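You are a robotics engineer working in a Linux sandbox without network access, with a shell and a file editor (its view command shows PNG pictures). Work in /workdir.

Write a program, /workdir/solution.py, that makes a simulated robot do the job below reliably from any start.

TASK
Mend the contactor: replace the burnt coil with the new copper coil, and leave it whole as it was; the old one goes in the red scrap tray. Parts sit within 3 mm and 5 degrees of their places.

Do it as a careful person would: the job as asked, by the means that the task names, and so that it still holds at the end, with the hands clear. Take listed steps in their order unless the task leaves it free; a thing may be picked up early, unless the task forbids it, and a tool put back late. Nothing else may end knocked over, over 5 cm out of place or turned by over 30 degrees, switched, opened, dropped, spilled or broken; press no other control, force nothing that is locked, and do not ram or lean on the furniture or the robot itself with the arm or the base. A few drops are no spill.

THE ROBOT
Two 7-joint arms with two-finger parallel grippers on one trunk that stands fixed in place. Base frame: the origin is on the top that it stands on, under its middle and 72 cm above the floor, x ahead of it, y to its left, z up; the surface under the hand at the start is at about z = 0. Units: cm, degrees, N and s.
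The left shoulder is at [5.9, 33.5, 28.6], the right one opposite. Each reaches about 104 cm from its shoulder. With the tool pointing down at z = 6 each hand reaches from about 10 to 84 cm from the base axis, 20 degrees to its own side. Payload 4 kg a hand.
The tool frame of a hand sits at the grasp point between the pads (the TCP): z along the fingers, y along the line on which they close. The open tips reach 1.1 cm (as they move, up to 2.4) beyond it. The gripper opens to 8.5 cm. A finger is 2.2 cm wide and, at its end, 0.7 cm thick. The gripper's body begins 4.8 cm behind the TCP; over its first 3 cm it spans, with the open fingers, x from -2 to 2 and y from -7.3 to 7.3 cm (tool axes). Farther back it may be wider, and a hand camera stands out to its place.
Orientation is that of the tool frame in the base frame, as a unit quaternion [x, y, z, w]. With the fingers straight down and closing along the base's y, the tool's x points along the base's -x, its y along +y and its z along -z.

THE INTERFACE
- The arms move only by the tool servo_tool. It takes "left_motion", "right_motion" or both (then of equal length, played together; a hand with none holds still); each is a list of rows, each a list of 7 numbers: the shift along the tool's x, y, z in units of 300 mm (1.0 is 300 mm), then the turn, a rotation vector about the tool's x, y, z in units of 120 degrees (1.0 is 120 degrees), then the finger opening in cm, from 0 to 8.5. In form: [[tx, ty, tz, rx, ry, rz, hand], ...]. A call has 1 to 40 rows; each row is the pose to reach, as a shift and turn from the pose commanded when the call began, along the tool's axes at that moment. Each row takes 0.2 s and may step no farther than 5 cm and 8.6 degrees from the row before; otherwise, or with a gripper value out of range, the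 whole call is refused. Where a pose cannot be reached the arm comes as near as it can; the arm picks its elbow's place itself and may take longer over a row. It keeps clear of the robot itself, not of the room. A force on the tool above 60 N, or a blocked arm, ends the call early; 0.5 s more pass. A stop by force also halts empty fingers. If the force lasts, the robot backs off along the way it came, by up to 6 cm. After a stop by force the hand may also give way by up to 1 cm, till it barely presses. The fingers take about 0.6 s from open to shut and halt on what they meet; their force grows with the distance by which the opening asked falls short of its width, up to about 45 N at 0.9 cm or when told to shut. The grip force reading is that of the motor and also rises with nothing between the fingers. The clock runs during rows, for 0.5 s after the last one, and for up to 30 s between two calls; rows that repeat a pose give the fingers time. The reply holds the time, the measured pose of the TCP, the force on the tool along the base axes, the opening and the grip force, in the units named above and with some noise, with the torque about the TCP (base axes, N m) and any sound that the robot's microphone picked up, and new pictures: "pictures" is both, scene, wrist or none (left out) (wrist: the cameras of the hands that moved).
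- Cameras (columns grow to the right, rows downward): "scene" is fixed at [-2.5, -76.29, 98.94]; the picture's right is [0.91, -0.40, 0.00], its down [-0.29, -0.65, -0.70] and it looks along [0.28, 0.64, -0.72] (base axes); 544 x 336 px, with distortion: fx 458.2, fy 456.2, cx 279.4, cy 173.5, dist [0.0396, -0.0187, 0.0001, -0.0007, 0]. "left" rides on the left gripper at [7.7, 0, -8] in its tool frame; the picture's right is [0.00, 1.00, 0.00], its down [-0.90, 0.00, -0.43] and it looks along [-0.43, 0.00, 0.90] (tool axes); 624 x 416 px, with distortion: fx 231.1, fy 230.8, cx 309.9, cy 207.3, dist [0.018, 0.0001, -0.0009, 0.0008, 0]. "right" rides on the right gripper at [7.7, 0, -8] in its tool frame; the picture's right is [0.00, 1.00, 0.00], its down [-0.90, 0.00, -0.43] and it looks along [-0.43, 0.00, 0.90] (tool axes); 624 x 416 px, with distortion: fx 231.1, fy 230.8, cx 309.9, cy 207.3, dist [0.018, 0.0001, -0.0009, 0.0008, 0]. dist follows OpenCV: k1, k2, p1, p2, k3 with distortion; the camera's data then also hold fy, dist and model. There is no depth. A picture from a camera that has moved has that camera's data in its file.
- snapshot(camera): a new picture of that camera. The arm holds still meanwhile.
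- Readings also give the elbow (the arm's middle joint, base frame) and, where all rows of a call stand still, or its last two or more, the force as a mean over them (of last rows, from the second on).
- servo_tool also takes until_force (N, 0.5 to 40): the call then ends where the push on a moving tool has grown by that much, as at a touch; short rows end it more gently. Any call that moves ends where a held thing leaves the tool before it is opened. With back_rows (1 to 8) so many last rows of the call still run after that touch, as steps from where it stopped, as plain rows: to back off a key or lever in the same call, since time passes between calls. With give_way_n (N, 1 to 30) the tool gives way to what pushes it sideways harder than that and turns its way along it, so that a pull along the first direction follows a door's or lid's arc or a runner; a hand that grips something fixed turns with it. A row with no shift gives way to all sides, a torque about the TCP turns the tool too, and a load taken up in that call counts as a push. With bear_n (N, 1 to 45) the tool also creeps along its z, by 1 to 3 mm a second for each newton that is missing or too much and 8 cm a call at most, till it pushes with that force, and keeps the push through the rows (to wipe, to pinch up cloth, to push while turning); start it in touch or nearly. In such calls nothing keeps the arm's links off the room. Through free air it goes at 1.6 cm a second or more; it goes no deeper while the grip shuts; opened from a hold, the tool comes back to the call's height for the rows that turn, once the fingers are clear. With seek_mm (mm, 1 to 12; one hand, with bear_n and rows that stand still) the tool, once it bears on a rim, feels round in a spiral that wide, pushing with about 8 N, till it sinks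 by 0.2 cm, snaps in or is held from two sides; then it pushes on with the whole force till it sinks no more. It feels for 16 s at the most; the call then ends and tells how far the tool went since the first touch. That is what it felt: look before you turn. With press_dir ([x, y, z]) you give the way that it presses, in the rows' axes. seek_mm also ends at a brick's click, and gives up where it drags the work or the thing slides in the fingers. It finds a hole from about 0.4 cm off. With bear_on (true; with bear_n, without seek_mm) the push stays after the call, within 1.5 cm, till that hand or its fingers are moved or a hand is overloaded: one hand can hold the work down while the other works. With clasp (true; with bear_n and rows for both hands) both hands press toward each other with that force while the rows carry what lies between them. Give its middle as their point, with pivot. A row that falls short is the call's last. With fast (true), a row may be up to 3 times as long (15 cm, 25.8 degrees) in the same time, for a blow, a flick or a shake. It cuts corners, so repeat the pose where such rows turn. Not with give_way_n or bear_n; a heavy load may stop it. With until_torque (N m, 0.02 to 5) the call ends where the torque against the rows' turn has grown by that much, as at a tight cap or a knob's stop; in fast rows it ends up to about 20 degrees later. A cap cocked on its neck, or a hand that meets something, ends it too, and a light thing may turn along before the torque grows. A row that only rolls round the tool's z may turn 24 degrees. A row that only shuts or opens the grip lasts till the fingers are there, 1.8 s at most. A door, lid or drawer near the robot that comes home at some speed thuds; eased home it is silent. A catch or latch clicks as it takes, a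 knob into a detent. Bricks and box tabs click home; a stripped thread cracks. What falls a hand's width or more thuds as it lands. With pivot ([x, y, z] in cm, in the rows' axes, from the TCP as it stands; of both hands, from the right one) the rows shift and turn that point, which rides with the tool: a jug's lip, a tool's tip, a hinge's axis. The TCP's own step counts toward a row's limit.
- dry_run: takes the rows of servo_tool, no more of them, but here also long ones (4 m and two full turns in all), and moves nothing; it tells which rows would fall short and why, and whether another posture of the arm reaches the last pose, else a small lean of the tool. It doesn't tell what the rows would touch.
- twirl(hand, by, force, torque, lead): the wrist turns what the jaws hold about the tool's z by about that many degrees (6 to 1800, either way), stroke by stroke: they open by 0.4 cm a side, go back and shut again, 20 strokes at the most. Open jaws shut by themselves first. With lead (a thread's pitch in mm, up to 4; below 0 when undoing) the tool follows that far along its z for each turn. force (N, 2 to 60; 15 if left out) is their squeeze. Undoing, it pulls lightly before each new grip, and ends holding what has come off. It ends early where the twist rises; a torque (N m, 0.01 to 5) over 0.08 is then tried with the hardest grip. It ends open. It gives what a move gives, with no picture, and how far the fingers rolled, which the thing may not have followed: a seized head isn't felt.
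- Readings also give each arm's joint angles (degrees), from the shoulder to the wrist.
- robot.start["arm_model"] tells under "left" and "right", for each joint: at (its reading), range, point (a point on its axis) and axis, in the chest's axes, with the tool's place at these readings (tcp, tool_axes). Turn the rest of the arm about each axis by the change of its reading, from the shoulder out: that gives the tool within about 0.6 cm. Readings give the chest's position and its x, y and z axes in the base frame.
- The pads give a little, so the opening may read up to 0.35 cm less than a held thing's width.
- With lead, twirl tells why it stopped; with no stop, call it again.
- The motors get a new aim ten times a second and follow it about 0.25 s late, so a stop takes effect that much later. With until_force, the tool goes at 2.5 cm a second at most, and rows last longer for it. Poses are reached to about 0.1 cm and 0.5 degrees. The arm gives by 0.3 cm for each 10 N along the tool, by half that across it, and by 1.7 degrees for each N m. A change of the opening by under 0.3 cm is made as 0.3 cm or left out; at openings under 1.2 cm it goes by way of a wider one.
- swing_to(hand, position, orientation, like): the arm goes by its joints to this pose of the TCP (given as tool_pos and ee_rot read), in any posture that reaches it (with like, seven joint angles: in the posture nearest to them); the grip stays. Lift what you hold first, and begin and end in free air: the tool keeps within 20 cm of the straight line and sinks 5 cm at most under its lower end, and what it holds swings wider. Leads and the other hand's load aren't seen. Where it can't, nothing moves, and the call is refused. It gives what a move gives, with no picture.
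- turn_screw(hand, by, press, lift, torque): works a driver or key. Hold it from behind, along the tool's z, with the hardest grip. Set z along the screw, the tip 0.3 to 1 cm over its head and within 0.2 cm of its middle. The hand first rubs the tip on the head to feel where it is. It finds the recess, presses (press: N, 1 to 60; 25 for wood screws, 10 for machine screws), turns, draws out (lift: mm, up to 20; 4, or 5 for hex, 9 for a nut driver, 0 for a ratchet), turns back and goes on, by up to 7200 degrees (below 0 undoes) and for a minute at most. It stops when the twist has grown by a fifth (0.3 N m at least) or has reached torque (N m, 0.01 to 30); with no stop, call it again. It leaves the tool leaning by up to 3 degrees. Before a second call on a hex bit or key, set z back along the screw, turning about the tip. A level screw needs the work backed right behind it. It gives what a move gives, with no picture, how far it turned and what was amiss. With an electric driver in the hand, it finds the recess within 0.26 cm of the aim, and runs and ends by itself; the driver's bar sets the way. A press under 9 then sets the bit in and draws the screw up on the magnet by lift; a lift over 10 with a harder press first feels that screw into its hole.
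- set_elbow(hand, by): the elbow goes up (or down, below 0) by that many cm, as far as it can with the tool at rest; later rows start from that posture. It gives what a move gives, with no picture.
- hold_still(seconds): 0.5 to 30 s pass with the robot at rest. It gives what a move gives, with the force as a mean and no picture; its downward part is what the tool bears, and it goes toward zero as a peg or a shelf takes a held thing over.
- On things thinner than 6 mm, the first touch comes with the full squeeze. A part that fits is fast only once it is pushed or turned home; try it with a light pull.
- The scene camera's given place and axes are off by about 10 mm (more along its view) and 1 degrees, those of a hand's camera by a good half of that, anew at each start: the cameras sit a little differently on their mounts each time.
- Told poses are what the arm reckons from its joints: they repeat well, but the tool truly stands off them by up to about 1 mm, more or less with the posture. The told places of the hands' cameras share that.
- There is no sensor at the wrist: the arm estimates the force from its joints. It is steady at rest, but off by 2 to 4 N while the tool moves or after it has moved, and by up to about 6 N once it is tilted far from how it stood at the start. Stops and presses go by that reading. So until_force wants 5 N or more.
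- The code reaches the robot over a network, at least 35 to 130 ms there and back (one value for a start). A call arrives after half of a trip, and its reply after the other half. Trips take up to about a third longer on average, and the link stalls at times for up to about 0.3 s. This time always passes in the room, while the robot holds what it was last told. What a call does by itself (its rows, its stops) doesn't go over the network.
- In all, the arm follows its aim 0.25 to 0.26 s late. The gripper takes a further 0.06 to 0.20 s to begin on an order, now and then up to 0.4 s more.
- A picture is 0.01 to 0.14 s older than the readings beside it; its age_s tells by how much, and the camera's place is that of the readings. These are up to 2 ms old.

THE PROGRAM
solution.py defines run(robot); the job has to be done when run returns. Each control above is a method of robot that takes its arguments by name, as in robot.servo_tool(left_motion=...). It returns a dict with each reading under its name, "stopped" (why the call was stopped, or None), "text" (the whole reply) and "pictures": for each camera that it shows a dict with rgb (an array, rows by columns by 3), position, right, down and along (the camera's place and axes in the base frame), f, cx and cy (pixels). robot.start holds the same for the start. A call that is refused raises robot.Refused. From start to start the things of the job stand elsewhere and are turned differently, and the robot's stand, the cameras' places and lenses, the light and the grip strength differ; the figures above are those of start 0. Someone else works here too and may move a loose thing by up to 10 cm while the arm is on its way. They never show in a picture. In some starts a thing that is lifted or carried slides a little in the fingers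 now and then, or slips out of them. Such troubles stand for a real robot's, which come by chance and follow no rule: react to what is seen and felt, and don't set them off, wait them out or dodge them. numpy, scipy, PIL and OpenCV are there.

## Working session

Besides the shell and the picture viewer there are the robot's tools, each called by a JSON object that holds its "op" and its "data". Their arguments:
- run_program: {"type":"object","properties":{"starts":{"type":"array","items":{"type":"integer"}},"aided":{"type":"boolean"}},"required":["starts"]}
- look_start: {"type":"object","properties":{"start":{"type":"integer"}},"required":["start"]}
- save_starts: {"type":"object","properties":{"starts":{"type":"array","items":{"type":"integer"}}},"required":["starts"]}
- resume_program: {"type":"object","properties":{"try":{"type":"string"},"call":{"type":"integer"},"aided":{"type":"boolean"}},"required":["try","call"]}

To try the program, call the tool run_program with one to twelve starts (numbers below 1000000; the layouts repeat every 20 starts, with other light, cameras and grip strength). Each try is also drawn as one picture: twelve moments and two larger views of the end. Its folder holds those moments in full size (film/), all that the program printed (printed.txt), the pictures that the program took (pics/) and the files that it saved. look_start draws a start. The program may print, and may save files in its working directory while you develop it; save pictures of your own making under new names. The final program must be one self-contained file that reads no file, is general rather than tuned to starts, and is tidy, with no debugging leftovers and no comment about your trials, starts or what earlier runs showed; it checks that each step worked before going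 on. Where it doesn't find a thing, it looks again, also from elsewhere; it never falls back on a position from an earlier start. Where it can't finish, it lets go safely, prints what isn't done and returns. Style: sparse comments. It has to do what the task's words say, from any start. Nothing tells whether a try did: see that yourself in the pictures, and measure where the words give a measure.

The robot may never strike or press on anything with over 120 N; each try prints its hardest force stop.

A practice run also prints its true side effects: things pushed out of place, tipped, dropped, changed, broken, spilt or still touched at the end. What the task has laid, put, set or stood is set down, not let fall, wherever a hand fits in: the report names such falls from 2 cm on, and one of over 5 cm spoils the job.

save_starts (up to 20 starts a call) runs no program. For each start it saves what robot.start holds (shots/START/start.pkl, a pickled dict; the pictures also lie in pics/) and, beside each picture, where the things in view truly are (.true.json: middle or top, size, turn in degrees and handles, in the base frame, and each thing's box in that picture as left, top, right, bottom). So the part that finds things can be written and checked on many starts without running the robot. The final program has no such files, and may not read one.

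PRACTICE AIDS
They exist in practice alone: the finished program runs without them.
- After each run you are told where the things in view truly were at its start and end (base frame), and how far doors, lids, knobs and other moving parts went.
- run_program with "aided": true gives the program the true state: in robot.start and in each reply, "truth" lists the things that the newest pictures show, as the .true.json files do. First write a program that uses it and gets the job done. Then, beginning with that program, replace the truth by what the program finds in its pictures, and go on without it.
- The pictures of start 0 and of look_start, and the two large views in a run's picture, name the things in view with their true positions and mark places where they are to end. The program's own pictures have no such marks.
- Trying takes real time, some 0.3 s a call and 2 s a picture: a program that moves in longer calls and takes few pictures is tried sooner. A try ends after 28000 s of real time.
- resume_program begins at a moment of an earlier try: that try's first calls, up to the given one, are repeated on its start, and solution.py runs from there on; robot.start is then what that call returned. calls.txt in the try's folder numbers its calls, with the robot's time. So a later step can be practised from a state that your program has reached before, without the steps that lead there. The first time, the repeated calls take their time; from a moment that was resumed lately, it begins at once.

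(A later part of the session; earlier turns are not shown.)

View /workdir/v/m_right0.png

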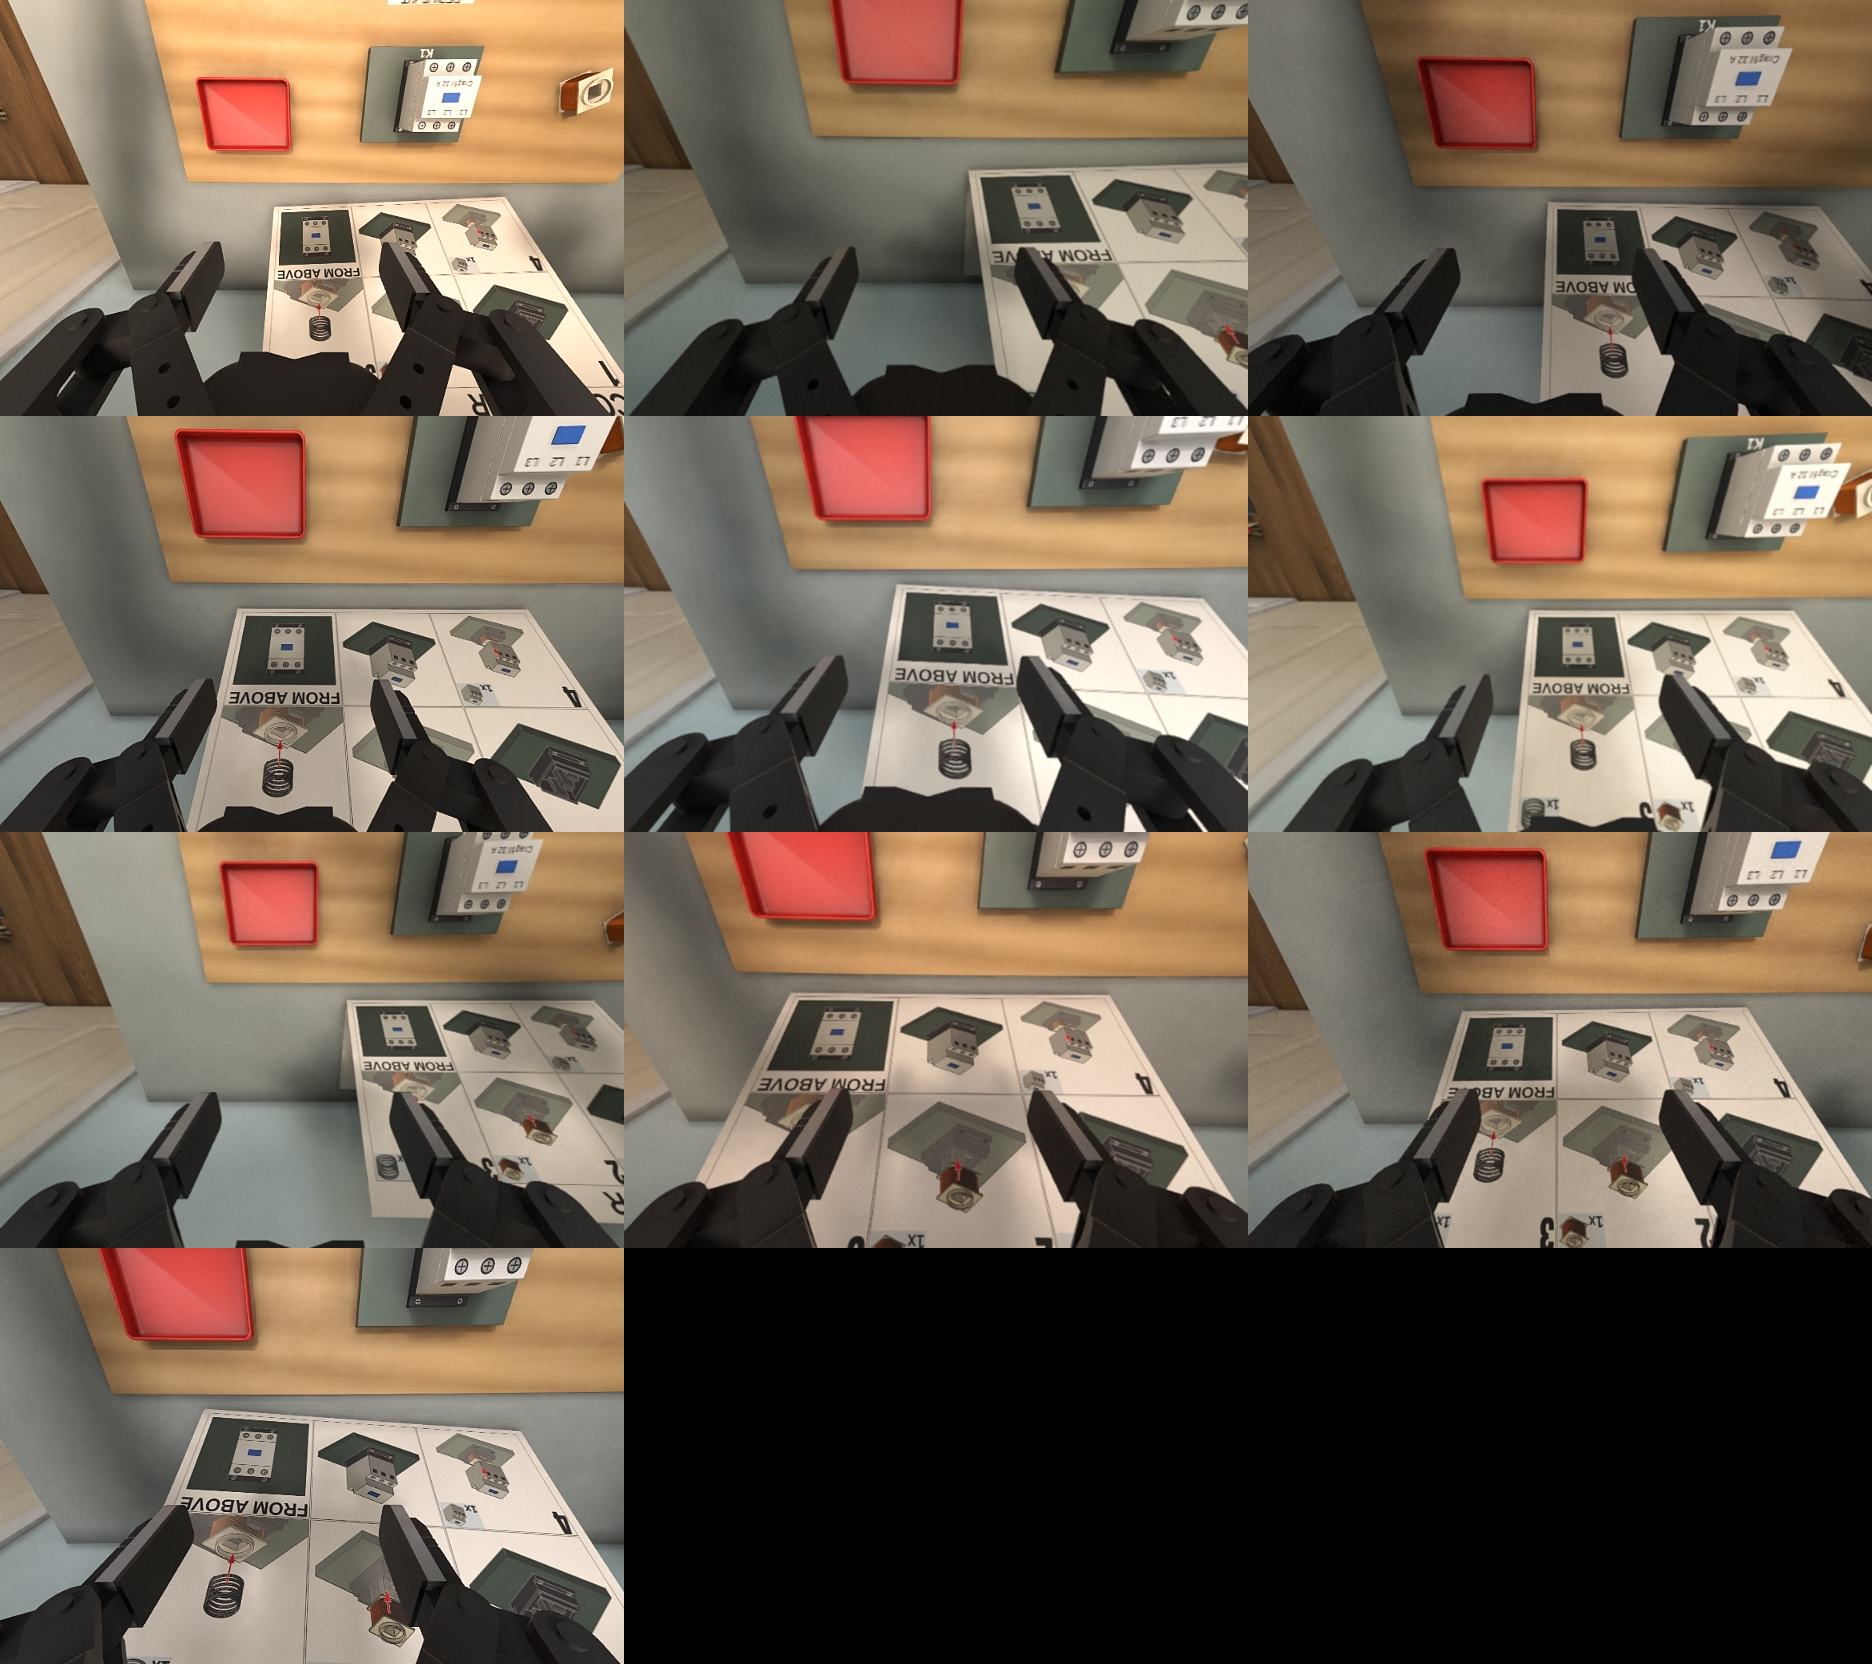

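View /workdir/v/m_scene0.png

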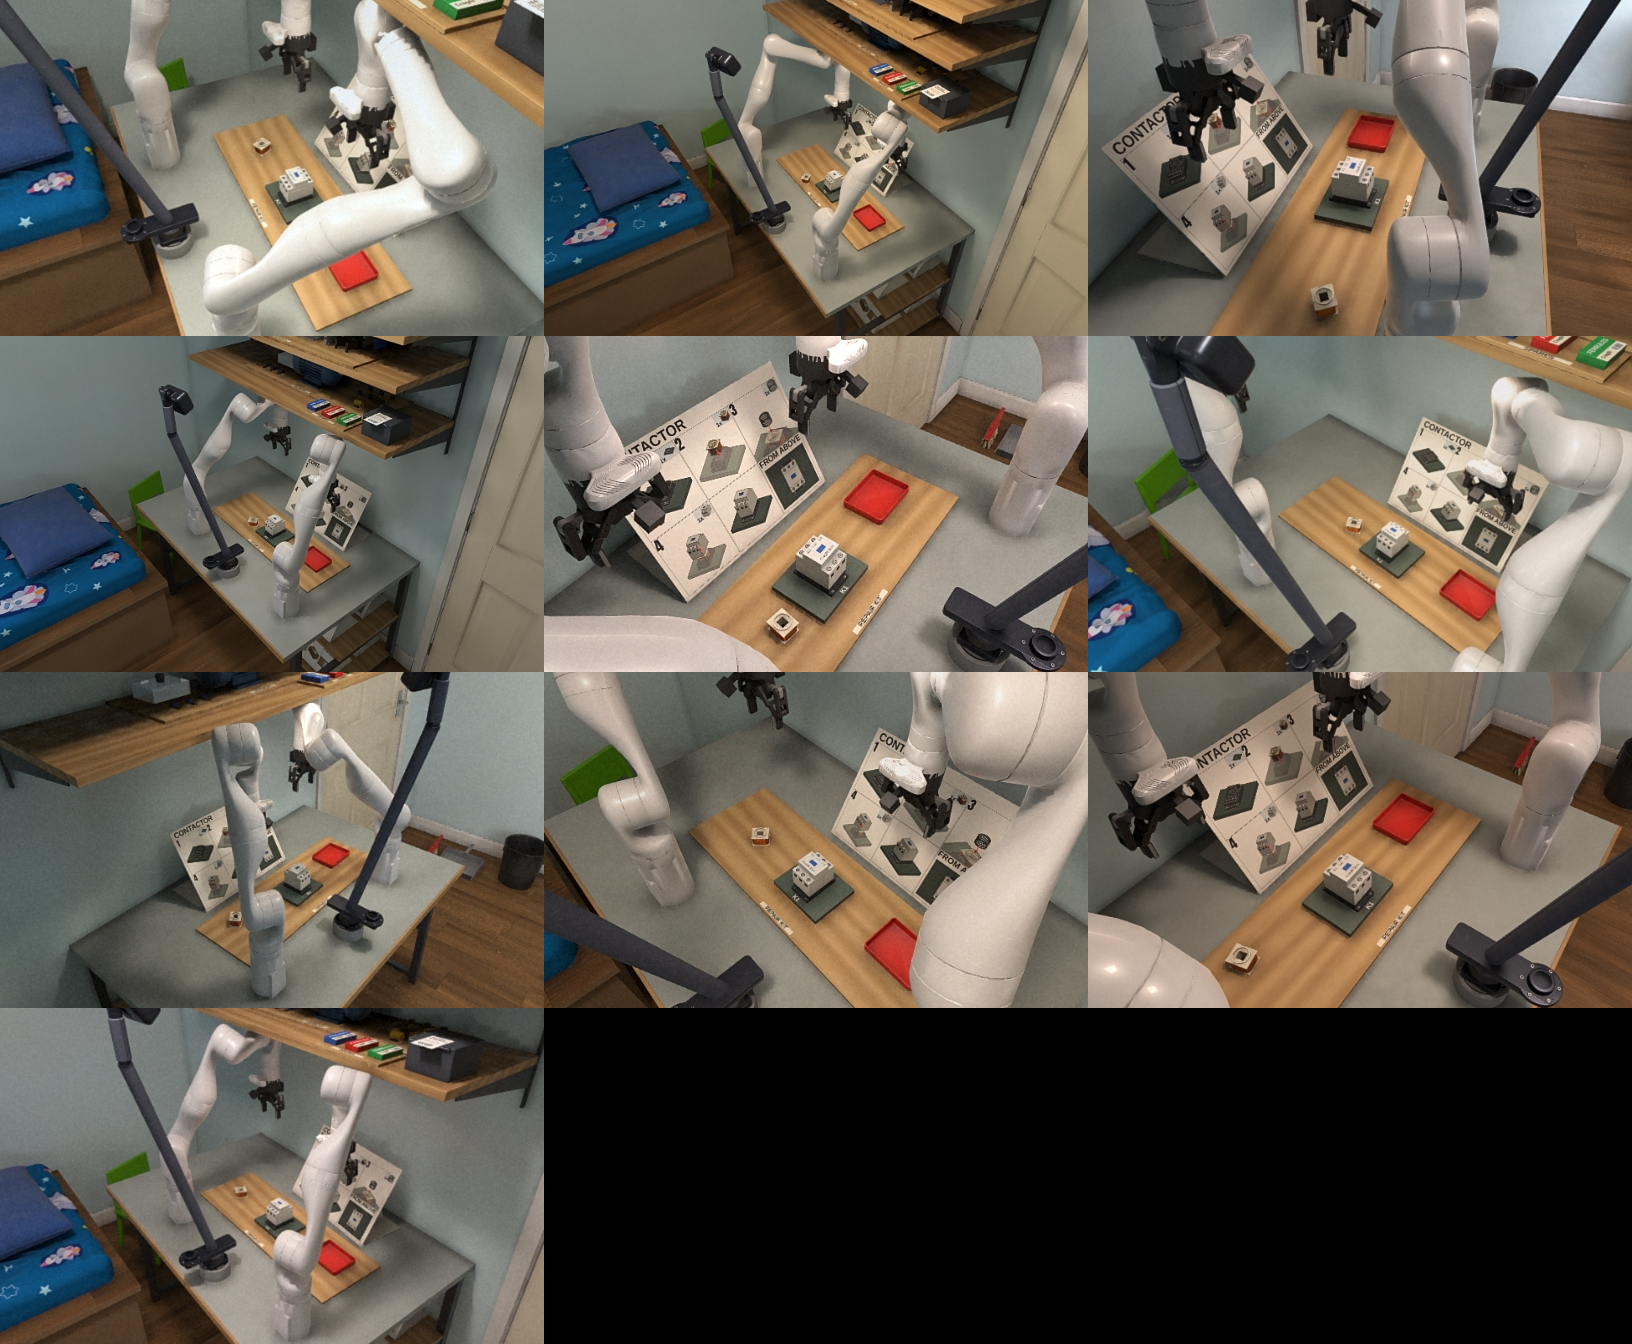

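```bash
cd /workdir; mkdir -p dev; cat > dev/lib0.py <<'EOF'
import numpy as np, pickle, json
from scipy.spatial.transform import Rotation as Rot
DOWN = np.array([[-1.,0,0],[0,1,0],[0,0,-1]])
def Rz(d): return Rot.from_euler('z',d,degrees=True).as_matrix()
def Ry(d): return Rot.from_euler('y',d,degrees=True).as_matrix()
def Rx(d): return Rot.from_euler('x',d,degrees=True).as_matrix()
def down(yaw=0,pitch=0): return Rz(yaw)@DOWN@Ry(pitch)
class Arm:
    def __init__(s,robot,side):
        s.r=robot; s.side=side; s.last=robot.start; s.gap=8.5 if robot.start[side+'_finger_gap']>8.3 else (0 if robot.start[side+'_finger_force']>10 else robot.start[side+'_finger_gap']); s.sync(); s.log=[]
    def meas(s):
        return np.array(s.last[s.side+'_tool_pos'],float), Rot.from_quat(s.last[s.side+'_ee_rot']).as_matrix()
    def sync(s): s.p,s.R=s.meas()
    def show(s,tag=''):
        r=s.last; d=s.side; p,R=s.meas()
        print(tag,'t=%.1f'%r['clock'],d,'p',p,'cmd',s.p.round(2),'rot',np.degrees(Rot.from_matrix(R@s.R.T).as_rotvec()).round(2),'F',r[d+'_contact_force'],'T',r[d+'_ft_torque'],'gap',r[d+'_finger_gap'],'gf',r[d+'_finger_force'],'elb',r[d+'_elbow'],'stop',r['stopped'])
    def rows(s,p,R,gap,step=4.0,turn=8.0,hold=0):
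        d=s.R.T@(np.array(p,float)-s.p); rv=np.degrees(Rot.from_matrix(s.R.T@R).as_rotvec())
        n=int(max(1,np.ceil(np.linalg.norm(d)/step),np.ceil(np.linalg.norm(rv)/turn)))
        rows=[[*(d*k/n/30),*(rv*k/n/120),gap] for k in range(1,n+1)]
        rows=[[float(x) for x in r] for r in rows]
        return rows+[rows[-1]]*hold
    def go(s,p=None,R=None,gap=None,step=4.0,turn=8.0,hold=0,tag='',**kw):
        p=s.p if p is None else np.array(p,float); R=s.R if R is None else R
        if gap is not None: s.gap=gap
        rows=s.rows(p,R,s.gap,step,turn,hold)
        assert len(rows)<=40,len(rows)
        s.last=s.r.servo_tool(**{s.side+'_motion':rows},**kw)
        s.p,s.R=p,R
        s.show(tag)
        if s.last['stopped'] or 'bear_n' in kw or 'give_way_n' in kw:
            print('   TEXT',' | '.join(l for l in s.last['text'].split('\n') if not l.startswith(('left_','right_','chest','clock'))))
            s.sync()
        else:
            ex=[l for l in s.last['text'].split('\n') if not l.startswith(('left_','right_','chest','clock'))]
            if ex: print('   text',ex)
        return s.last
    def snap(s,name,cam=None):
        r=s.r.snapshot(camera=cam or s.side)
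        pic=r['pictures'][cam or s.side]
        pickle.dump(dict(pic=pic,tcp=s.meas(),truth=r.get('truth'),gap=s.last[s.side+'_finger_gap'],side=s.side),open(name+'.pkl','wb'))
        return r
    def lookat(s,t,dist,yaw,elev=90,roll=0):
        # camera axis through t
        R=down(yaw,-(90-elev)+25.5)
        along=R@np.array([-0.43,0,0.90]); along/=np.linalg.norm(along)
        cam=np.array(t)-along*dist
        return cam-R@np.array([7.7,0,-8.]),R
def truth(r,name):
    t=r['truth']
    if isinstance(t,dict): t=t.get('things',t)
    for x in t:
        if x['name']==name and 'centre' in x: return x
EOF
cat > dev/e1.py <<'EOF'
def run(robot):
    print(json.dumps(robot.start['truth'])[:1500])
    L=Arm(robot,'left'); Rr=Arm(robot,'right')
    h=np.array(truth(robot.start,'contactor head')['centre']); c=np.array(truth(robot.start,'new copper coil')['centre'])
    lf=np.array(truth(robot.start,'contactor leaflet')['centre'])
    Rr.go([h[0]-3,h[1]-32,25],down())
    for dy in (12,-1,-13):
        L.go([lf[0]-20,lf[1]+dy,20],down(0,-25)); L.snap('leaf%d'%dy)
    L.go(h+[0,0,14],down()); L.snap('h_top')
    L.go(h+[0,0,8],down()); L.snap('h_top2')
    L.go(h+[-6,0,8],down(0,-10)); L.snap('h_near')
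    L.go(h+[0,0,14],down())
    L.go(h+[0,7,6],down(-90,-15)); L.snap('h_left')
    L.go(h+[0,7,14],down(0))
    L.go(c+[0,0,6],down(0)); L.snap('c_top')
    L.go(c+[0,0,6],down(24)); L.snap('c_top2')
    L.go(c+[0,0,6],down(24-90)); L.snap('c_top3')
    L.go(c+[0,0,20],down(0))
EOF
cat dev/lib0.py dev/e1.py > solution.py; python3 -c "
exec(open('dev/lib0.py').read())
print(down(0,-25)[:,2])"
```

```text
[ 0.42261826  0.         -0.90630779]
```

{"op": "run_program", "data": {"starts": [0], "aided": true}}

```text
start 0: the program ran to its end; ended at 28 s after 24 calls; force stops 0; side effects: none; picture: runs/003_start0/film.png
truly, at the start (base frame, cm): new copper coil middle [34.7, 23.2, 2.5], turned 24.0 degrees; contactor head middle [35.3, 0.0, 8.0], turned -90.0 degrees; red scrap tray top [37.8, -25.0, 1.3], turned -90.0 degrees; red scrap tray middle [37.8, -25.0, 2.0], turned -90.0 degrees; contactor base middle [35.3, 0.0, 3.3], turned -90.0 degrees; contactor leaflet middle [62.1, -0.6, 13.3], turned -87.0 degrees; repair kit board middle [35.8, 0.0, 0.5], turned -90.0 degrees; spares board middle [42.2, -25.0, 70.5], turned -90.0 degrees; ferrules middle [43.0, -32.8, 71.7], turned 0.0 degrees
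truly, at the end (base frame, cm): new copper coil middle [34.7, 23.2, 2.5], turned 24.0 degrees; contactor head middle [35.3, 0.0, 8.0], turned -90.0 degrees; red scrap tray top [37.8, -25.0, 1.3], turned -90.0 degrees; red scrap tray middle [37.8, -25.0, 2.0], turned -90.0 degrees; contactor base middle [35.3, 0.0, 3.3], turned -90.0 degrees; repair kit board middle [35.8, 0.0, 0.5], turned -90.0 degrees; contactor leaflet middle [62.1, -0.6, 13.3], turned -87.0 degrees
.4 left p [3.530e+01 1.000e-02 2.204e+01] cmd [35.3  0.  22. ] rot [-0.11 -0.11  0.  ] F [2.5, 1.1, 0.4] T [-0.08, 0.35, -0.02] gap 8.51 gf 0.1 elb [24.0, 26.39, 66.11] stop None
   text ["left joints allow a turn about the tool's z of: [100.0, -360.0]"]
 t=9.4 left p [3.531e+01 2.000e-02 1.600e+01] cmd [35.3  0.  16. ] rot [0. 0. 0.] F [0.3, -0.6, 0.5] T [0.2, 0.08, 0.06] gap 8.51 gf 0.2 elb [26.1, 24.42, 64.6] stop None
   text ["left joints allow a turn about the tool's z of: [100.0, -360.0]"]
 t=11.2 left p [2.932e+01 1.000e-02 1.602e+01] cmd [29.3  0.  16. ] rot [-0.01  0.13  0.11] F [1.3, -1.1, -0.5] T [0.4, 0.12, 0.02] gap 8.51 gf 0.1 elb [19.6, 23.31, 67.19] stop None
   text ["left joints allow a turn about the tool's z of: [120.0, -340.0]"]
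 t=12.4 left p [3.524e+01 2.000e-02 2.200e+01] cmd [35.3  0.  22. ] rot [ 0.11  0.11 -0.23] F [1.0, -0.1, -1.5] T [0.05, 0.05, -0.06] gap 8.51 gf 0.1 elb [23.7, 26.0, 66.11] stop None
   text ["left joints allow a turn about the tool's z of: [100.0, -360.0]"]
 t=15.3 left p [35.34  6.97 14.04] cmd [35.3  7.  14. ] rot [-0.11 -0.2  -0.3 ] F [-0.9, -2.2, 1.0] T [0.49, -0.11, 0.06] gap 8.51 gf 0.1 elb [37.78, 45.0, 53.39] stop None
   text ["left joints allow a turn about the tool's z of: [10.0, -360.0]"]
 t=18.3 left p [35.32  6.97 21.97] cmd [35.3  7.  22. ] rot [-0.11  0.11 -0.11] F [0.4, -0.1, -0.2] T [0.21, 0.1, 0.15] gap 8.51 gf 0.0 elb [28.31, 35.5, 64.2] stop None
   text ["left joints allow a turn about the tool's z of: [110.0, -320.0]"]
 t=20.8 left p [34.77 23.24  8.54] cmd [34.7 23.2  8.5] rot [-0.11  0.23  0.  ] F [1.6, -0.8, 0.2] T [0.25, 0.24, 0.04] gap 8.51 gf 0.1 elb [28.59, 43.9, 62.38] stop None
   text ["left joints allow a turn about the tool's z of: [90.0, -360.0]"]
 t=22.2 left p [34.75 23.2   8.49] cmd [34.7 23.2  8.5] rot [-0.05  0.22 -0.1 ] F [1.6, 0.1, 0.4] T [0.05, 0.25, 0.15] gap 8.51 gf 0.0 elb [27.4, 41.71, 63.81] stop None
   text ["left joints allow a turn about the tool's z of: [110.0, -360.0]"]
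 t=25.2 left p [34.74 23.22  8.54] cmd [34.7 23.2  8.5] rot [ 0.22  0.13 -0.01] F [1.1, 0.8, 1.0] T [-0.02, 0.17, 0.04] gap 8.51 gf 0.2 elb [32.39, 48.9, 57.3] stop None
   text ["left joints allow a turn about the tool's z of: [20.0, -360.0]"]
 t=27.8 left p [34.76 23.16 22.52] cmd [34.7 23.2 22.5] rot [-0.11 -0.11 -0.23] F [-0.7, -0.1, -1.3] T [0.01, -0.14, 0.0] gap 8.51 gf 0.1 elb [16.99, 45.2, 67.3] stop None
   text ["left joints allow a turn about the tool's z of: [100.0, -330.0]"]
```

```bash
cd /workdir; ls runs/003_start0 runs/003_start0/*/; head -c 2500 runs/003_start0/printed.txt; cat runs/003_start0/calls.txt | head -5
```

```text
runs/003_start0:
c_top.pkl
c_top2.pkl
c_top3.pkl
calls.txt
film
film.png
h_left.pkl
h_near.pkl
h_top.pkl
h_top2.pkl
leaf-1.pkl
leaf-13.pkl
leaf12.pkl
pics
printed.txt
solution.py

runs/003_start0/film/:
00_0s.png
01_0s.png
02_6s.png
03_6s.png
04_11s.png
05_11s.png
06_18s.png
07_18s.png
08_25s.png
09_25s.png
10_28s.png
11_28s.png

runs/003_start0/pics/:
000_left.json
000_left.png
000_right.json
000_right.png
000_scene.json
000_scene.png
003_left.json
003_left.png
006_left.json
006_left.png
008_left.json
008_left.png
010_left.json
010_left.png
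012_left.json
012_left.png
015_left.json
015_left.png
018_left.json
018_left.png
022_left.json
022_left.png
024_left.json
024_left.png
027_left.json
027_left.png
[{"name": "new copper coil", "centre": [34.7, 23.2, 2.5], "size": [4.4, 3.8, 3.2], "yaw": 24.0, "tilt": 0, "foot_top_z": [0.9, 4.1]}, {"name": "contactor head", "centre": [35.3, 0.0, 8.0], "size": [5.6, 7.6, 6.8], "yaw": -90.0, "tilt": 0, "foot_top_z": [4.6, 11.4]}, {"name": "red scrap tray", "top": [37.8, -25.0, 1.3], "size": [11.6, 8.6], "yaw": -90.0}, {"name": "red scrap tray", "centre": [37.8, -25.0, 2.0], "size": [13.0, 10.0, 2.2], "yaw": -90.0, "tilt": 0, "foot_top_z": [0.9, 3.1]}, {"name": "contactor base", "centre": [35.3, 0.0, 3.3], "size": [15.0, 12.4, 4.7], "yaw": -90.0, "tilt": 0, "foot_top_z": [0.9, 5.6]}, {"name": "contactor leaflet", "centre": [62.1, -0.6, 13.3], "size": [42.0, 19.3, 26.5], "yaw": -87.0, "tilt": 0, "foot_top_z": [0.0, 26.5]}, {"name": "repair kit board", "centre": [35.8, 0.0, 0.5], "size": [74.0, 26.0, 0.9], "yaw": -90.0, "tilt": 0, "foot_top_z": [0.0, 0.9]}, {"name": "spares board", "centre": [42.2, -25.0, 70.5], "size": [22.4, 10.6, 0.9], "yaw": -90.0, "tilt": 0, "foot_top_z": [70.0, 70.9]}, {"name": "ferrules", "centre": [43.0, -32.8, 71.7], "size": [7.6, 4.6, 1.6], "yaw": 0.0, "tilt": 0, "foot_top_z": [70.9, 72.5]}]
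 t=1.9 right p [ 32.28 -32.03  24.93] cmd [ 32.3 -32.   25. ] rot [ 0.11 -0.11  0.  ] F [1.4, 0.5, -1.2] T [-0.11, 0.23, 0.16] gap 8.51 gf 0.1 elb [24.71, -62.4, 52.21] stop None
   text ["right joints allow a turn about the tool's z of: [350.0, -90.0]"]
 t=3.4 left p [42.12 11.42 20.05] cmd [42.1 11.4 20. ] rot [-0.02  0.29  0.11] F [0.8, -1.6, 0.2] T [0.4, 0.28, 0.12] gap 8.51 gf 0.0 elb [15.1, 29.69, 69.5] stop None
   text ["left joints allow a turn about the tool's z of: [100.0, -360.0]"]
 t=5.6 left p [42.13 -1.56 19.95] cmd [42.1 -1.6 20. ] rot [-0.14 -0.07  0.09] F [1.0, -1.8, -0.5] T [0.41, 0.25, 0.12] gap 8.51 gf 0.2 elb [20.38, 22.31, 66.69] stop None
   text ["left joints allow a turn about the tool's z of: [100.0, -360.0]"]
 t=6.8 left p [ 42.17 -13.56  19.93] cmd [ 42.1 -13.6  20. ] rot [0.2  0.18 0.16] F [2.0, -1.4, -0.7] T [0.29, 0.34, 0.03] gap 8.51 gf 0.0 elb [23.21, 13.9, 61.91] stop None
   text ["left joints allow a turn about the tool's z of: [90.0, -340.0]"]
 t=8.4 left p [3.530e+01 1.000e-02 2.204e+01] cmd [35.3  0.  22. ] rot [-0.11 -0.11  0.  ] F [2.5, 1.1, 0.4] T [-0.08, 0.35, -0.02] gap 8.51 gf 0.1 elb [24.0, 26.39, 66.11] stop None
   text ["left joints allow a turn about the tool's z of: [100.0, -360.0]"]
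 t=9.4 left p [3.531e+01 2.000e-02 1.600e+01] cmd [35.3  0.  16. ] rot [0. 1 1.9 s servo_tool
2 3.4 s servo_tool
3 3.5 s snapshot
4 5.6 s servo_tool
5 5.7 s snapshot
```

```bash
cd /workdir; cat > dev/mont.py <<'EOF'
import sys,pickle,numpy as np,cv2
# mont.py out cols scale [rot] files...
out,cols,scale=sys.argv[1],int(sys.argv[2]),float(sys.argv[3]); fs=sys.argv[4:]
rot=False; crop=None
if fs[0]=='rot': rot=True; fs=fs[1:]
if fs[0].startswith('crop='): crop=[int(x) for x in fs[0][5:].split(',')]; fs=fs[1:]
ims=[]
for f in fs:
    im=pickle.load(open(f,'rb'))['pic']['rgb'][:,:,::-1] if f.endswith('.pkl') else cv2.imread(f)
    if crop: im=im[crop[1]:crop[3],crop[0]:crop[2]]
    if rot: im=im[::-1,::-1]
    im=cv2.resize(np.ascontiguousarray(im),None,fx=scale,fy=scale,interpolation=cv2.INTER_CUBIC if scale>=1 else cv2.INTER_AREA)
    cv2.putText(im,'/'.join(f.split('/')[-2:])[-32:],(3,14),0,0.45,(0,255,255),1)
    ims.append(im)
H=max(i.shape[0] for i in ims); W=max(i.shape[1] for i in ims)
ims=[np.pad(i,((0,H-i.shape[0]),(0,W-i.shape[1]),(0,0))) for i in ims]
while len(ims)%cols: ims.append(ims[0]*0)
cv2.imwrite(out,np.vstack([np.hstack(ims[i:i+cols]) for i in range(0,len(ims),cols)]))
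EOF
d=runs/003_start0; python3 dev/mont.py v/a.png 2 1.4 rot $d/leaf12.pkl $d/leaf-1.pkl $d/leaf-13.pkl $d/h_top.pkl;  python3 dev/mont.py v/b.png 2 1.4 $d/h_top2.pkl $d/h_near.pkl $d/h_left.pkl $d/c_top.pkl $d/c_top2.pkl $d/c_top3.pkl
```

```text
(no output)
```

View /workdir/v/a.png

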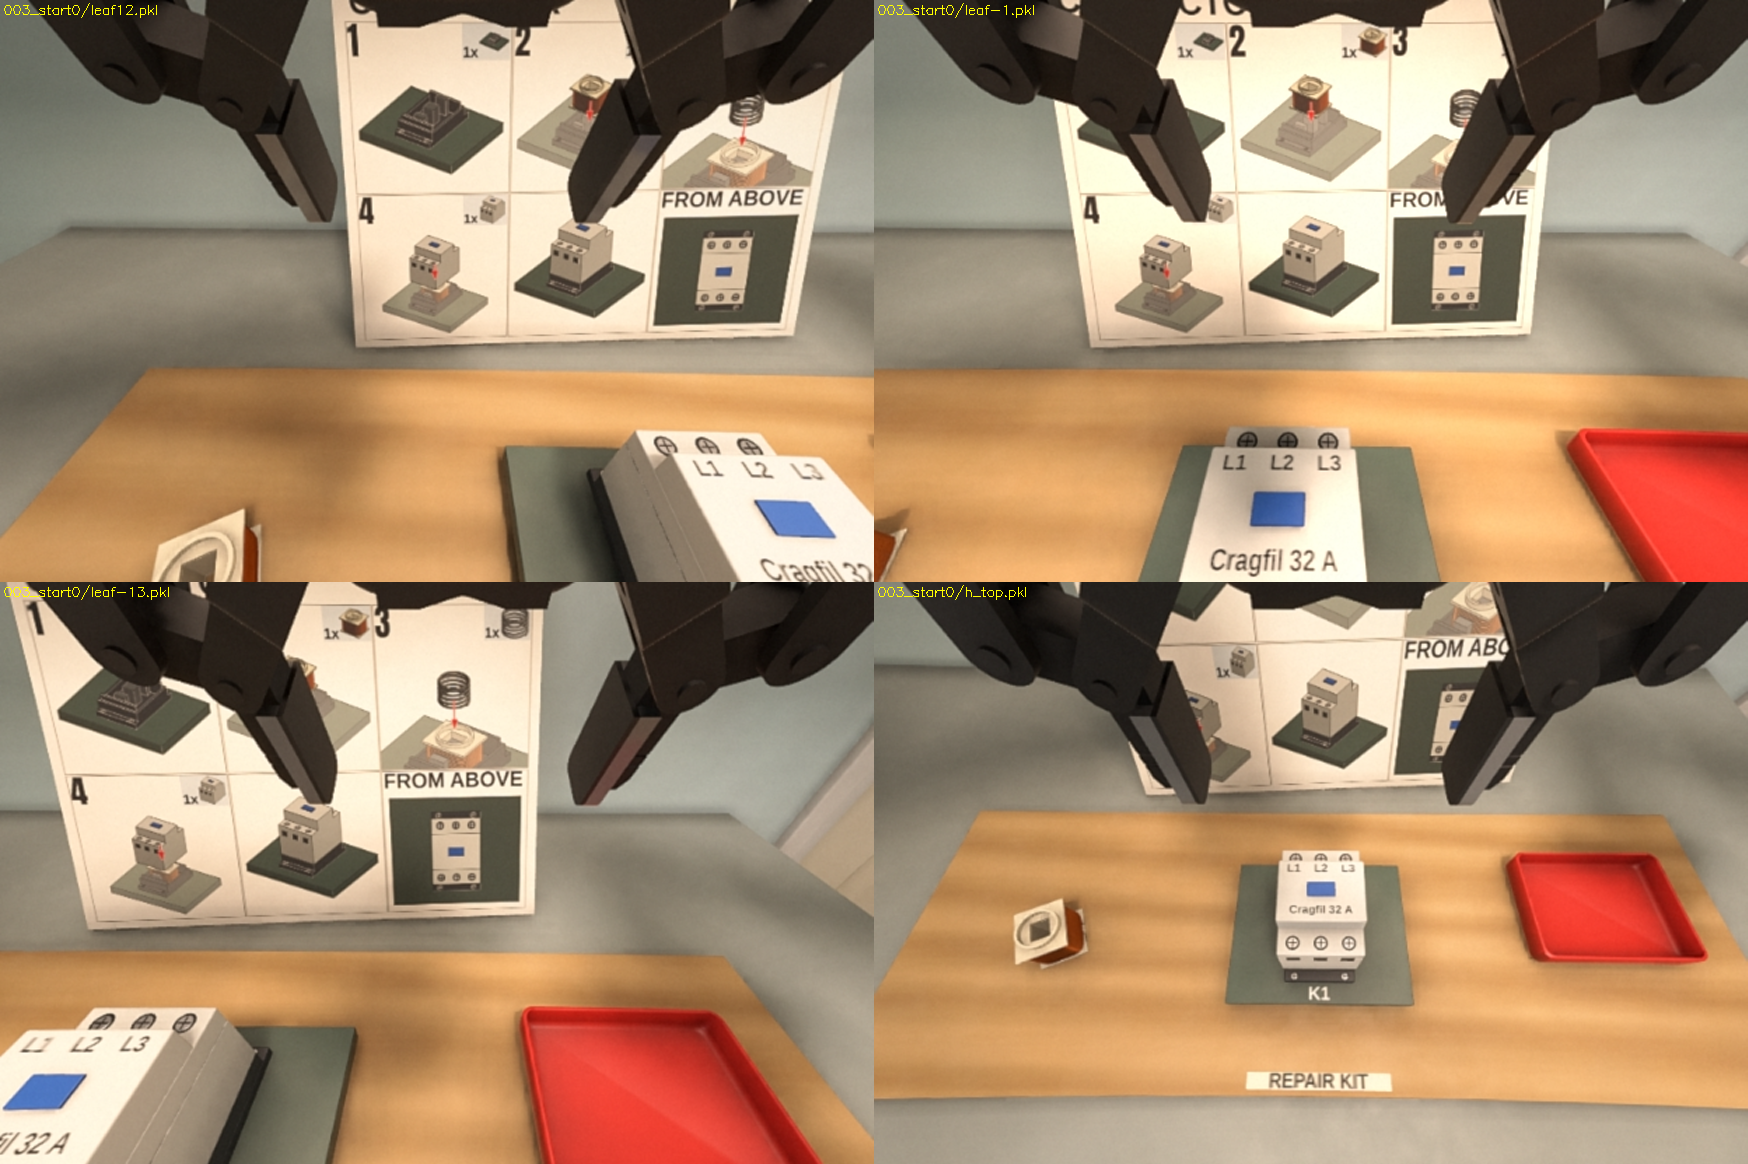

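View /workdir/v/b.png

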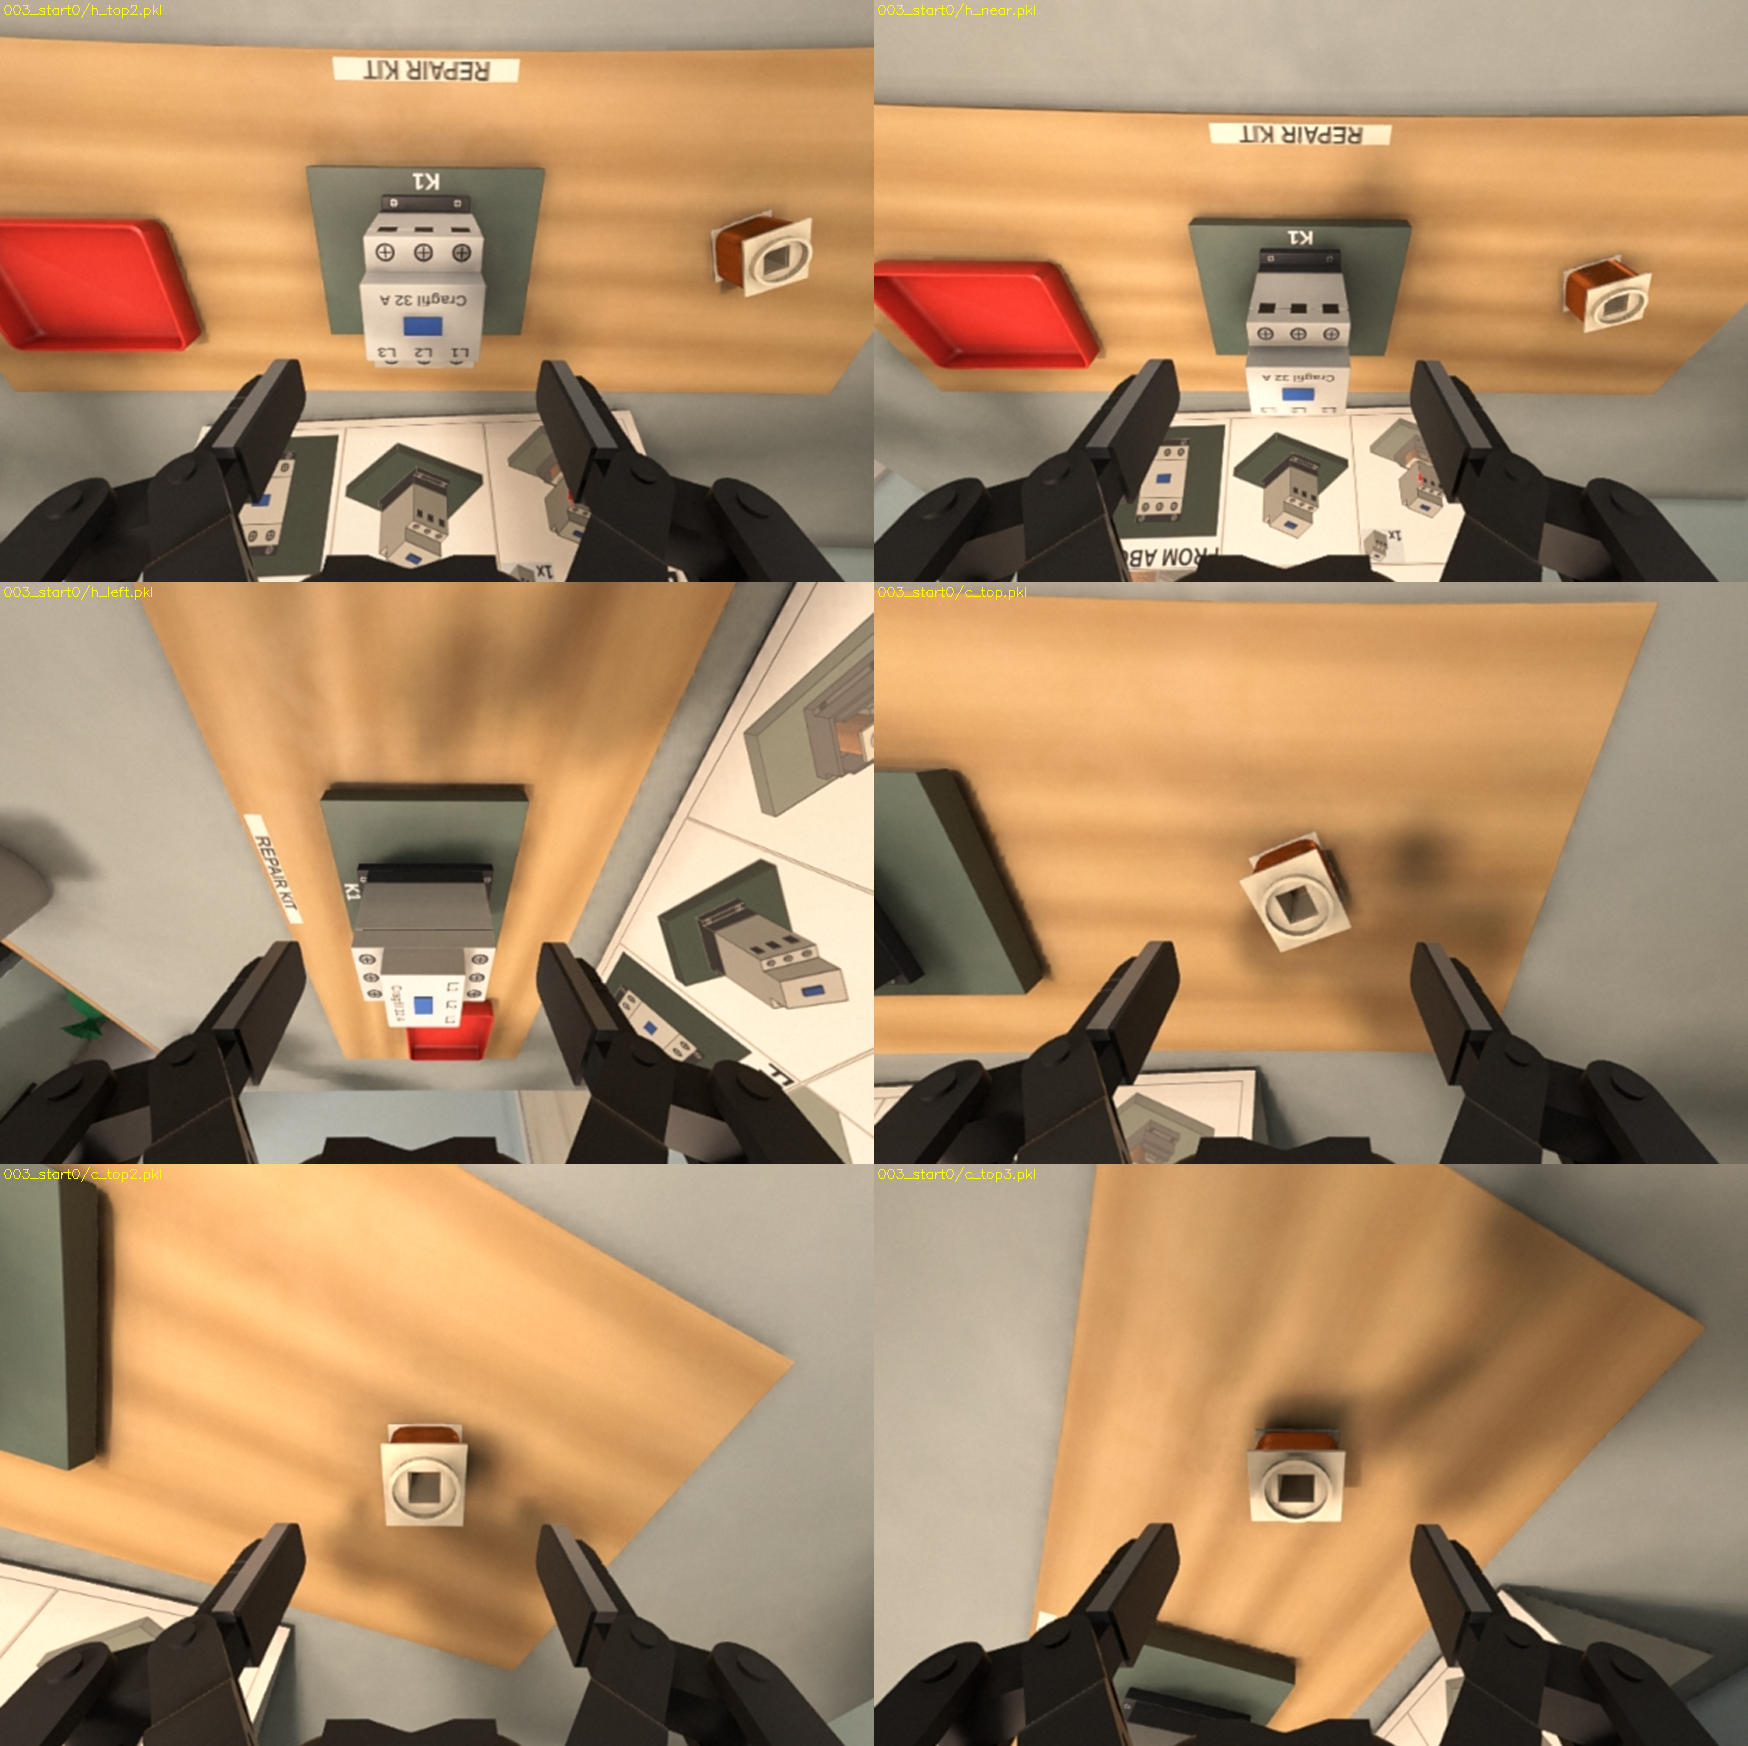

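```bash
cd /workdir; sed -i 's/^import numpy as np, pickle, json/import numpy as np, pickle, json\nnp.set_printoptions(suppress=True)/; s/if not l.startswith((\x27left_\x27,\x27right_\x27,\x27chest\x27,\x27clock\x27))/if not l.startswith((\x27left\x27,\x27right\x27,\x27chest\x27,\x27clock\x27))/g' dev/lib0.py; cat > dev/e2.py <<'EOF'
def tr(r):
    for x in r.get('truth') or []:
        if 'centre' in x and not any(k in x['name'] for k in('board','leaflet','tray','ferr')): print('     ',x)
def run(robot):
    L=Arm(robot,'left'); Rr=Arm(robot,'right')
    h=np.array(truth(robot.start,'contactor head')['centre']); c=np.array(truth(robot.start,'new copper coil')['centre'])
    Rr.go([h[0],h[1],17],down())
    Rr.go([h[0],h[1],9.3],gap=7.5,step=2,hold=2)
    Rr.go(gap=0,hold=3,tag='grip')
    Rr.snap('grip')
    for k in range(1,13):
        Rr.go([h[0],h[1],9.3+0.2*k],hold=2,tag='pull')
    Rr.snap('pulled')
    Rr.go([h[0],h[1],19],step=1,hold=2)
    tr(Rr.snap('lifted'))
    Rr.go([h[0]+3,h[1]-13.5,19],step=2,hold=2)
    L.go([h[0],h[1]+6,16],down(-60,-10)); tr(L.snap('o1'))
    Rr.go([h[0]+3,h[1]-13.5,7],step=2,hold=2)
    Rr.go([h[0]+3,h[1]-13.5,4.5],step=0.3,until_force=6)
    Rr.go(hold=3)
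    Rr.go(gap=8,hold=2)
    Rr.go(Rr.p+[0,0,12])
    Rr.go([h[0]-3,h[1]-32,25],down())
    L.go([h[0],h[1],14],down()); tr(L.snap('o2'))
    L.go([h[0]+5,h[1],13],down()); tr(L.snap('o3'))
    L.go([h[0]-5,h[1],12],down(0,-15)); tr(L.snap('o4'))
    L.go([h[0],h[1]+5,12],down(-90,-15)); tr(L.snap('o5'))
EOF
cat dev/lib0.py dev/e2.py > solution.py
```

```text
(no output)
```

{"op": "run_program", "data": {"starts": [0], "aided": true}}

```text
start 0: the program ran to its end; ended at 45 s after 36 calls; force stops 0; side effects: none; picture: runs/004_start0/film.png
truly, at the start (base frame, cm): new copper coil middle [34.7, 23.2, 2.5], turned 24.0 degrees; contactor head middle [35.3, 0.0, 8.0], turned -90.0 degrees; red scrap tray top [37.8, -25.0, 1.3], turned -90.0 degrees; red scrap tray middle [37.8, -25.0, 2.0], turned -90.0 degrees; contactor base middle [35.3, 0.0, 3.3], turned -90.0 degrees; contactor leaflet middle [62.1, -0.6, 13.3], turned -87.0 degrees; repair kit board middle [35.8, 0.0, 0.5], turned -90.0 degrees; spares board middle [42.2, -25.0, 70.5], turned -90.0 degrees; ferrules middle [43.0, -32.8, 71.7], turned 0.0 degrees
truly, at the end (base frame, cm): new copper coil middle [34.7, 23.2, 2.5], turned 24.0 degrees; return spring middle [35.3, 0.0, 7.2], turned -90.0 degrees; contactor head middle [38.4, -13.5, 4.3], turned -90.0 degrees; burnt coil middle [35.3, 0.0, 5.0], turned -90.0 degrees; red scrap tray top [37.8, -25.0, 1.3], turned -90.0 degrees; contactor base middle [35.3, 0.0, 3.3], turned -90.0 degrees; repair kit board middle [35.8, 0.0, 0.5], turned -90.0 degrees; red scrap tray middle [37.8, -25.0, 2.0], turned -90.0 degrees; contactor leaflet middle [62.1, -0.6, 13.3], turned -87.0 degrees
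.23 -0.23] F [0.9, 1.5, -0.4] T [-0.18, 0.16, 0.07] gap 8.51 gf 0.2 elb [30.7, 24.22, 61.5] stop None
      {'name': 'new copper coil', 'centre': [34.7, 23.2, 2.5], 'size': [4.4, 3.8, 3.2], 'yaw': 24.0, 'tilt': 0, 'foot_top_z': [0.9, 4.1]}
      {'name': 'return spring', 'centre': [35.3, 0.0, 7.2], 'size': [2.8, 2.8, 2.0], 'yaw': -90.0, 'tilt': 0, 'foot_top_z': [6.2, 8.2]}
      {'name': 'contactor head', 'centre': [38.4, -13.5, 4.3], 'size': [5.6, 7.6, 6.8], 'yaw': -90.0, 'tilt': 0, 'foot_top_z': [0.9, 7.7]}
      {'name': 'burnt coil', 'centre': [35.3, 0.0, 5.0], 'size': [4.4, 3.8, 3.2], 'yaw': -90.0, 'tilt': 0, 'foot_top_z': [3.4, 6.6]}
      {'name': 'contactor base', 'centre': [35.3, 0.0, 3.3], 'size': [15.0, 12.4, 4.7], 'yaw': -90.0, 'tilt': 0, 'foot_top_z': [0.9, 5.6]}
 t=41.5 left p [30.31 -0.03 11.99] cmd [30.3  0.  12. ] rot [-0.01 -0.17  0.11] F [3.4, -1.4, 0.1] T [0.38, 0.44, -0.02] gap 8.51 gf 0.0 elb [18.11, 19.2, 66.4] stop None
      {'name': 'new copper coil', 'centre': [34.7, 23.2, 2.5], 'size': [4.4, 3.8, 3.2], 'yaw': 24.0, 'tilt': 0, 'foot_top_z': [0.9, 4.1]}
      {'name': 'return spring', 'centre': [35.3, 0.0, 7.2], 'size': [2.8, 2.8, 2.0], 'yaw': -90.0, 'tilt': 0, 'foot_top_z': [6.2, 8.2]}
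      {'name': 'contactor head', 'centre': [38.4, -13.5, 4.3], 'size': [5.6, 7.6, 6.8], 'yaw': -90.0, 'tilt': 0, 'foot_top_z': [0.9, 7.7]}
      {'name': 'burnt coil', 'centre': [35.3, 0.0, 5.0], 'size': [4.4, 3.8, 3.2], 'yaw': -90.0, 'tilt': 0, 'foot_top_z': [3.4, 6.6]}
      {'name': 'contactor base', 'centre': [35.3, 0.0, 3.3], 'size': [15.0, 12.4, 4.7], 'yaw': -90.0, 'tilt': 0, 'foot_top_z': [0.9, 5.6]}
 t=44.5 left p [35.33  5.02 12.03] cmd [35.3  5.  12. ] rot [-0.11  0.32 -0.04] F [-0.8, 0.0, 0.5] T [0.18, -0.25, -0.05] gap 8.51 gf 0.0 elb [37.6, 41.6, 55.01] stop None
      {'name': 'new copper coil', 'centre': [34.7, 23.2, 2.5], 'size': [4.4, 3.8, 3.2], 'yaw': 24.0, 'tilt': 0, 'foot_top_z': [0.9, 4.1]}
      {'name': 'return spring', 'centre': [35.3, 0.0, 7.2], 'size': [2.8, 2.8, 2.0], 'yaw': -90.0, 'tilt': 0, 'foot_top_z': [6.2, 8.2]}
      {'name': 'contactor head', 'centre': [38.4, -13.5, 4.3], 'size': [5.6, 7.6, 6.8], 'yaw': -90.0, 'tilt': 0, 'foot_top_z': [0.9, 7.7]}
      {'name': 'burnt coil', 'centre': [35.3, 0.0, 5.0], 'size': [4.4, 3.8, 3.2], 'yaw': -90.0, 'tilt': 0, 'foot_top_z': [3.4, 6.6]}
      {'name': 'contactor base', 'centre': [35.3, 0.0, 3.3], 'size': [15.0, 12.4, 4.7], 'yaw': -90.0, 'tilt': 0, 'foot_top_z': [0.9, 5.6]}
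```

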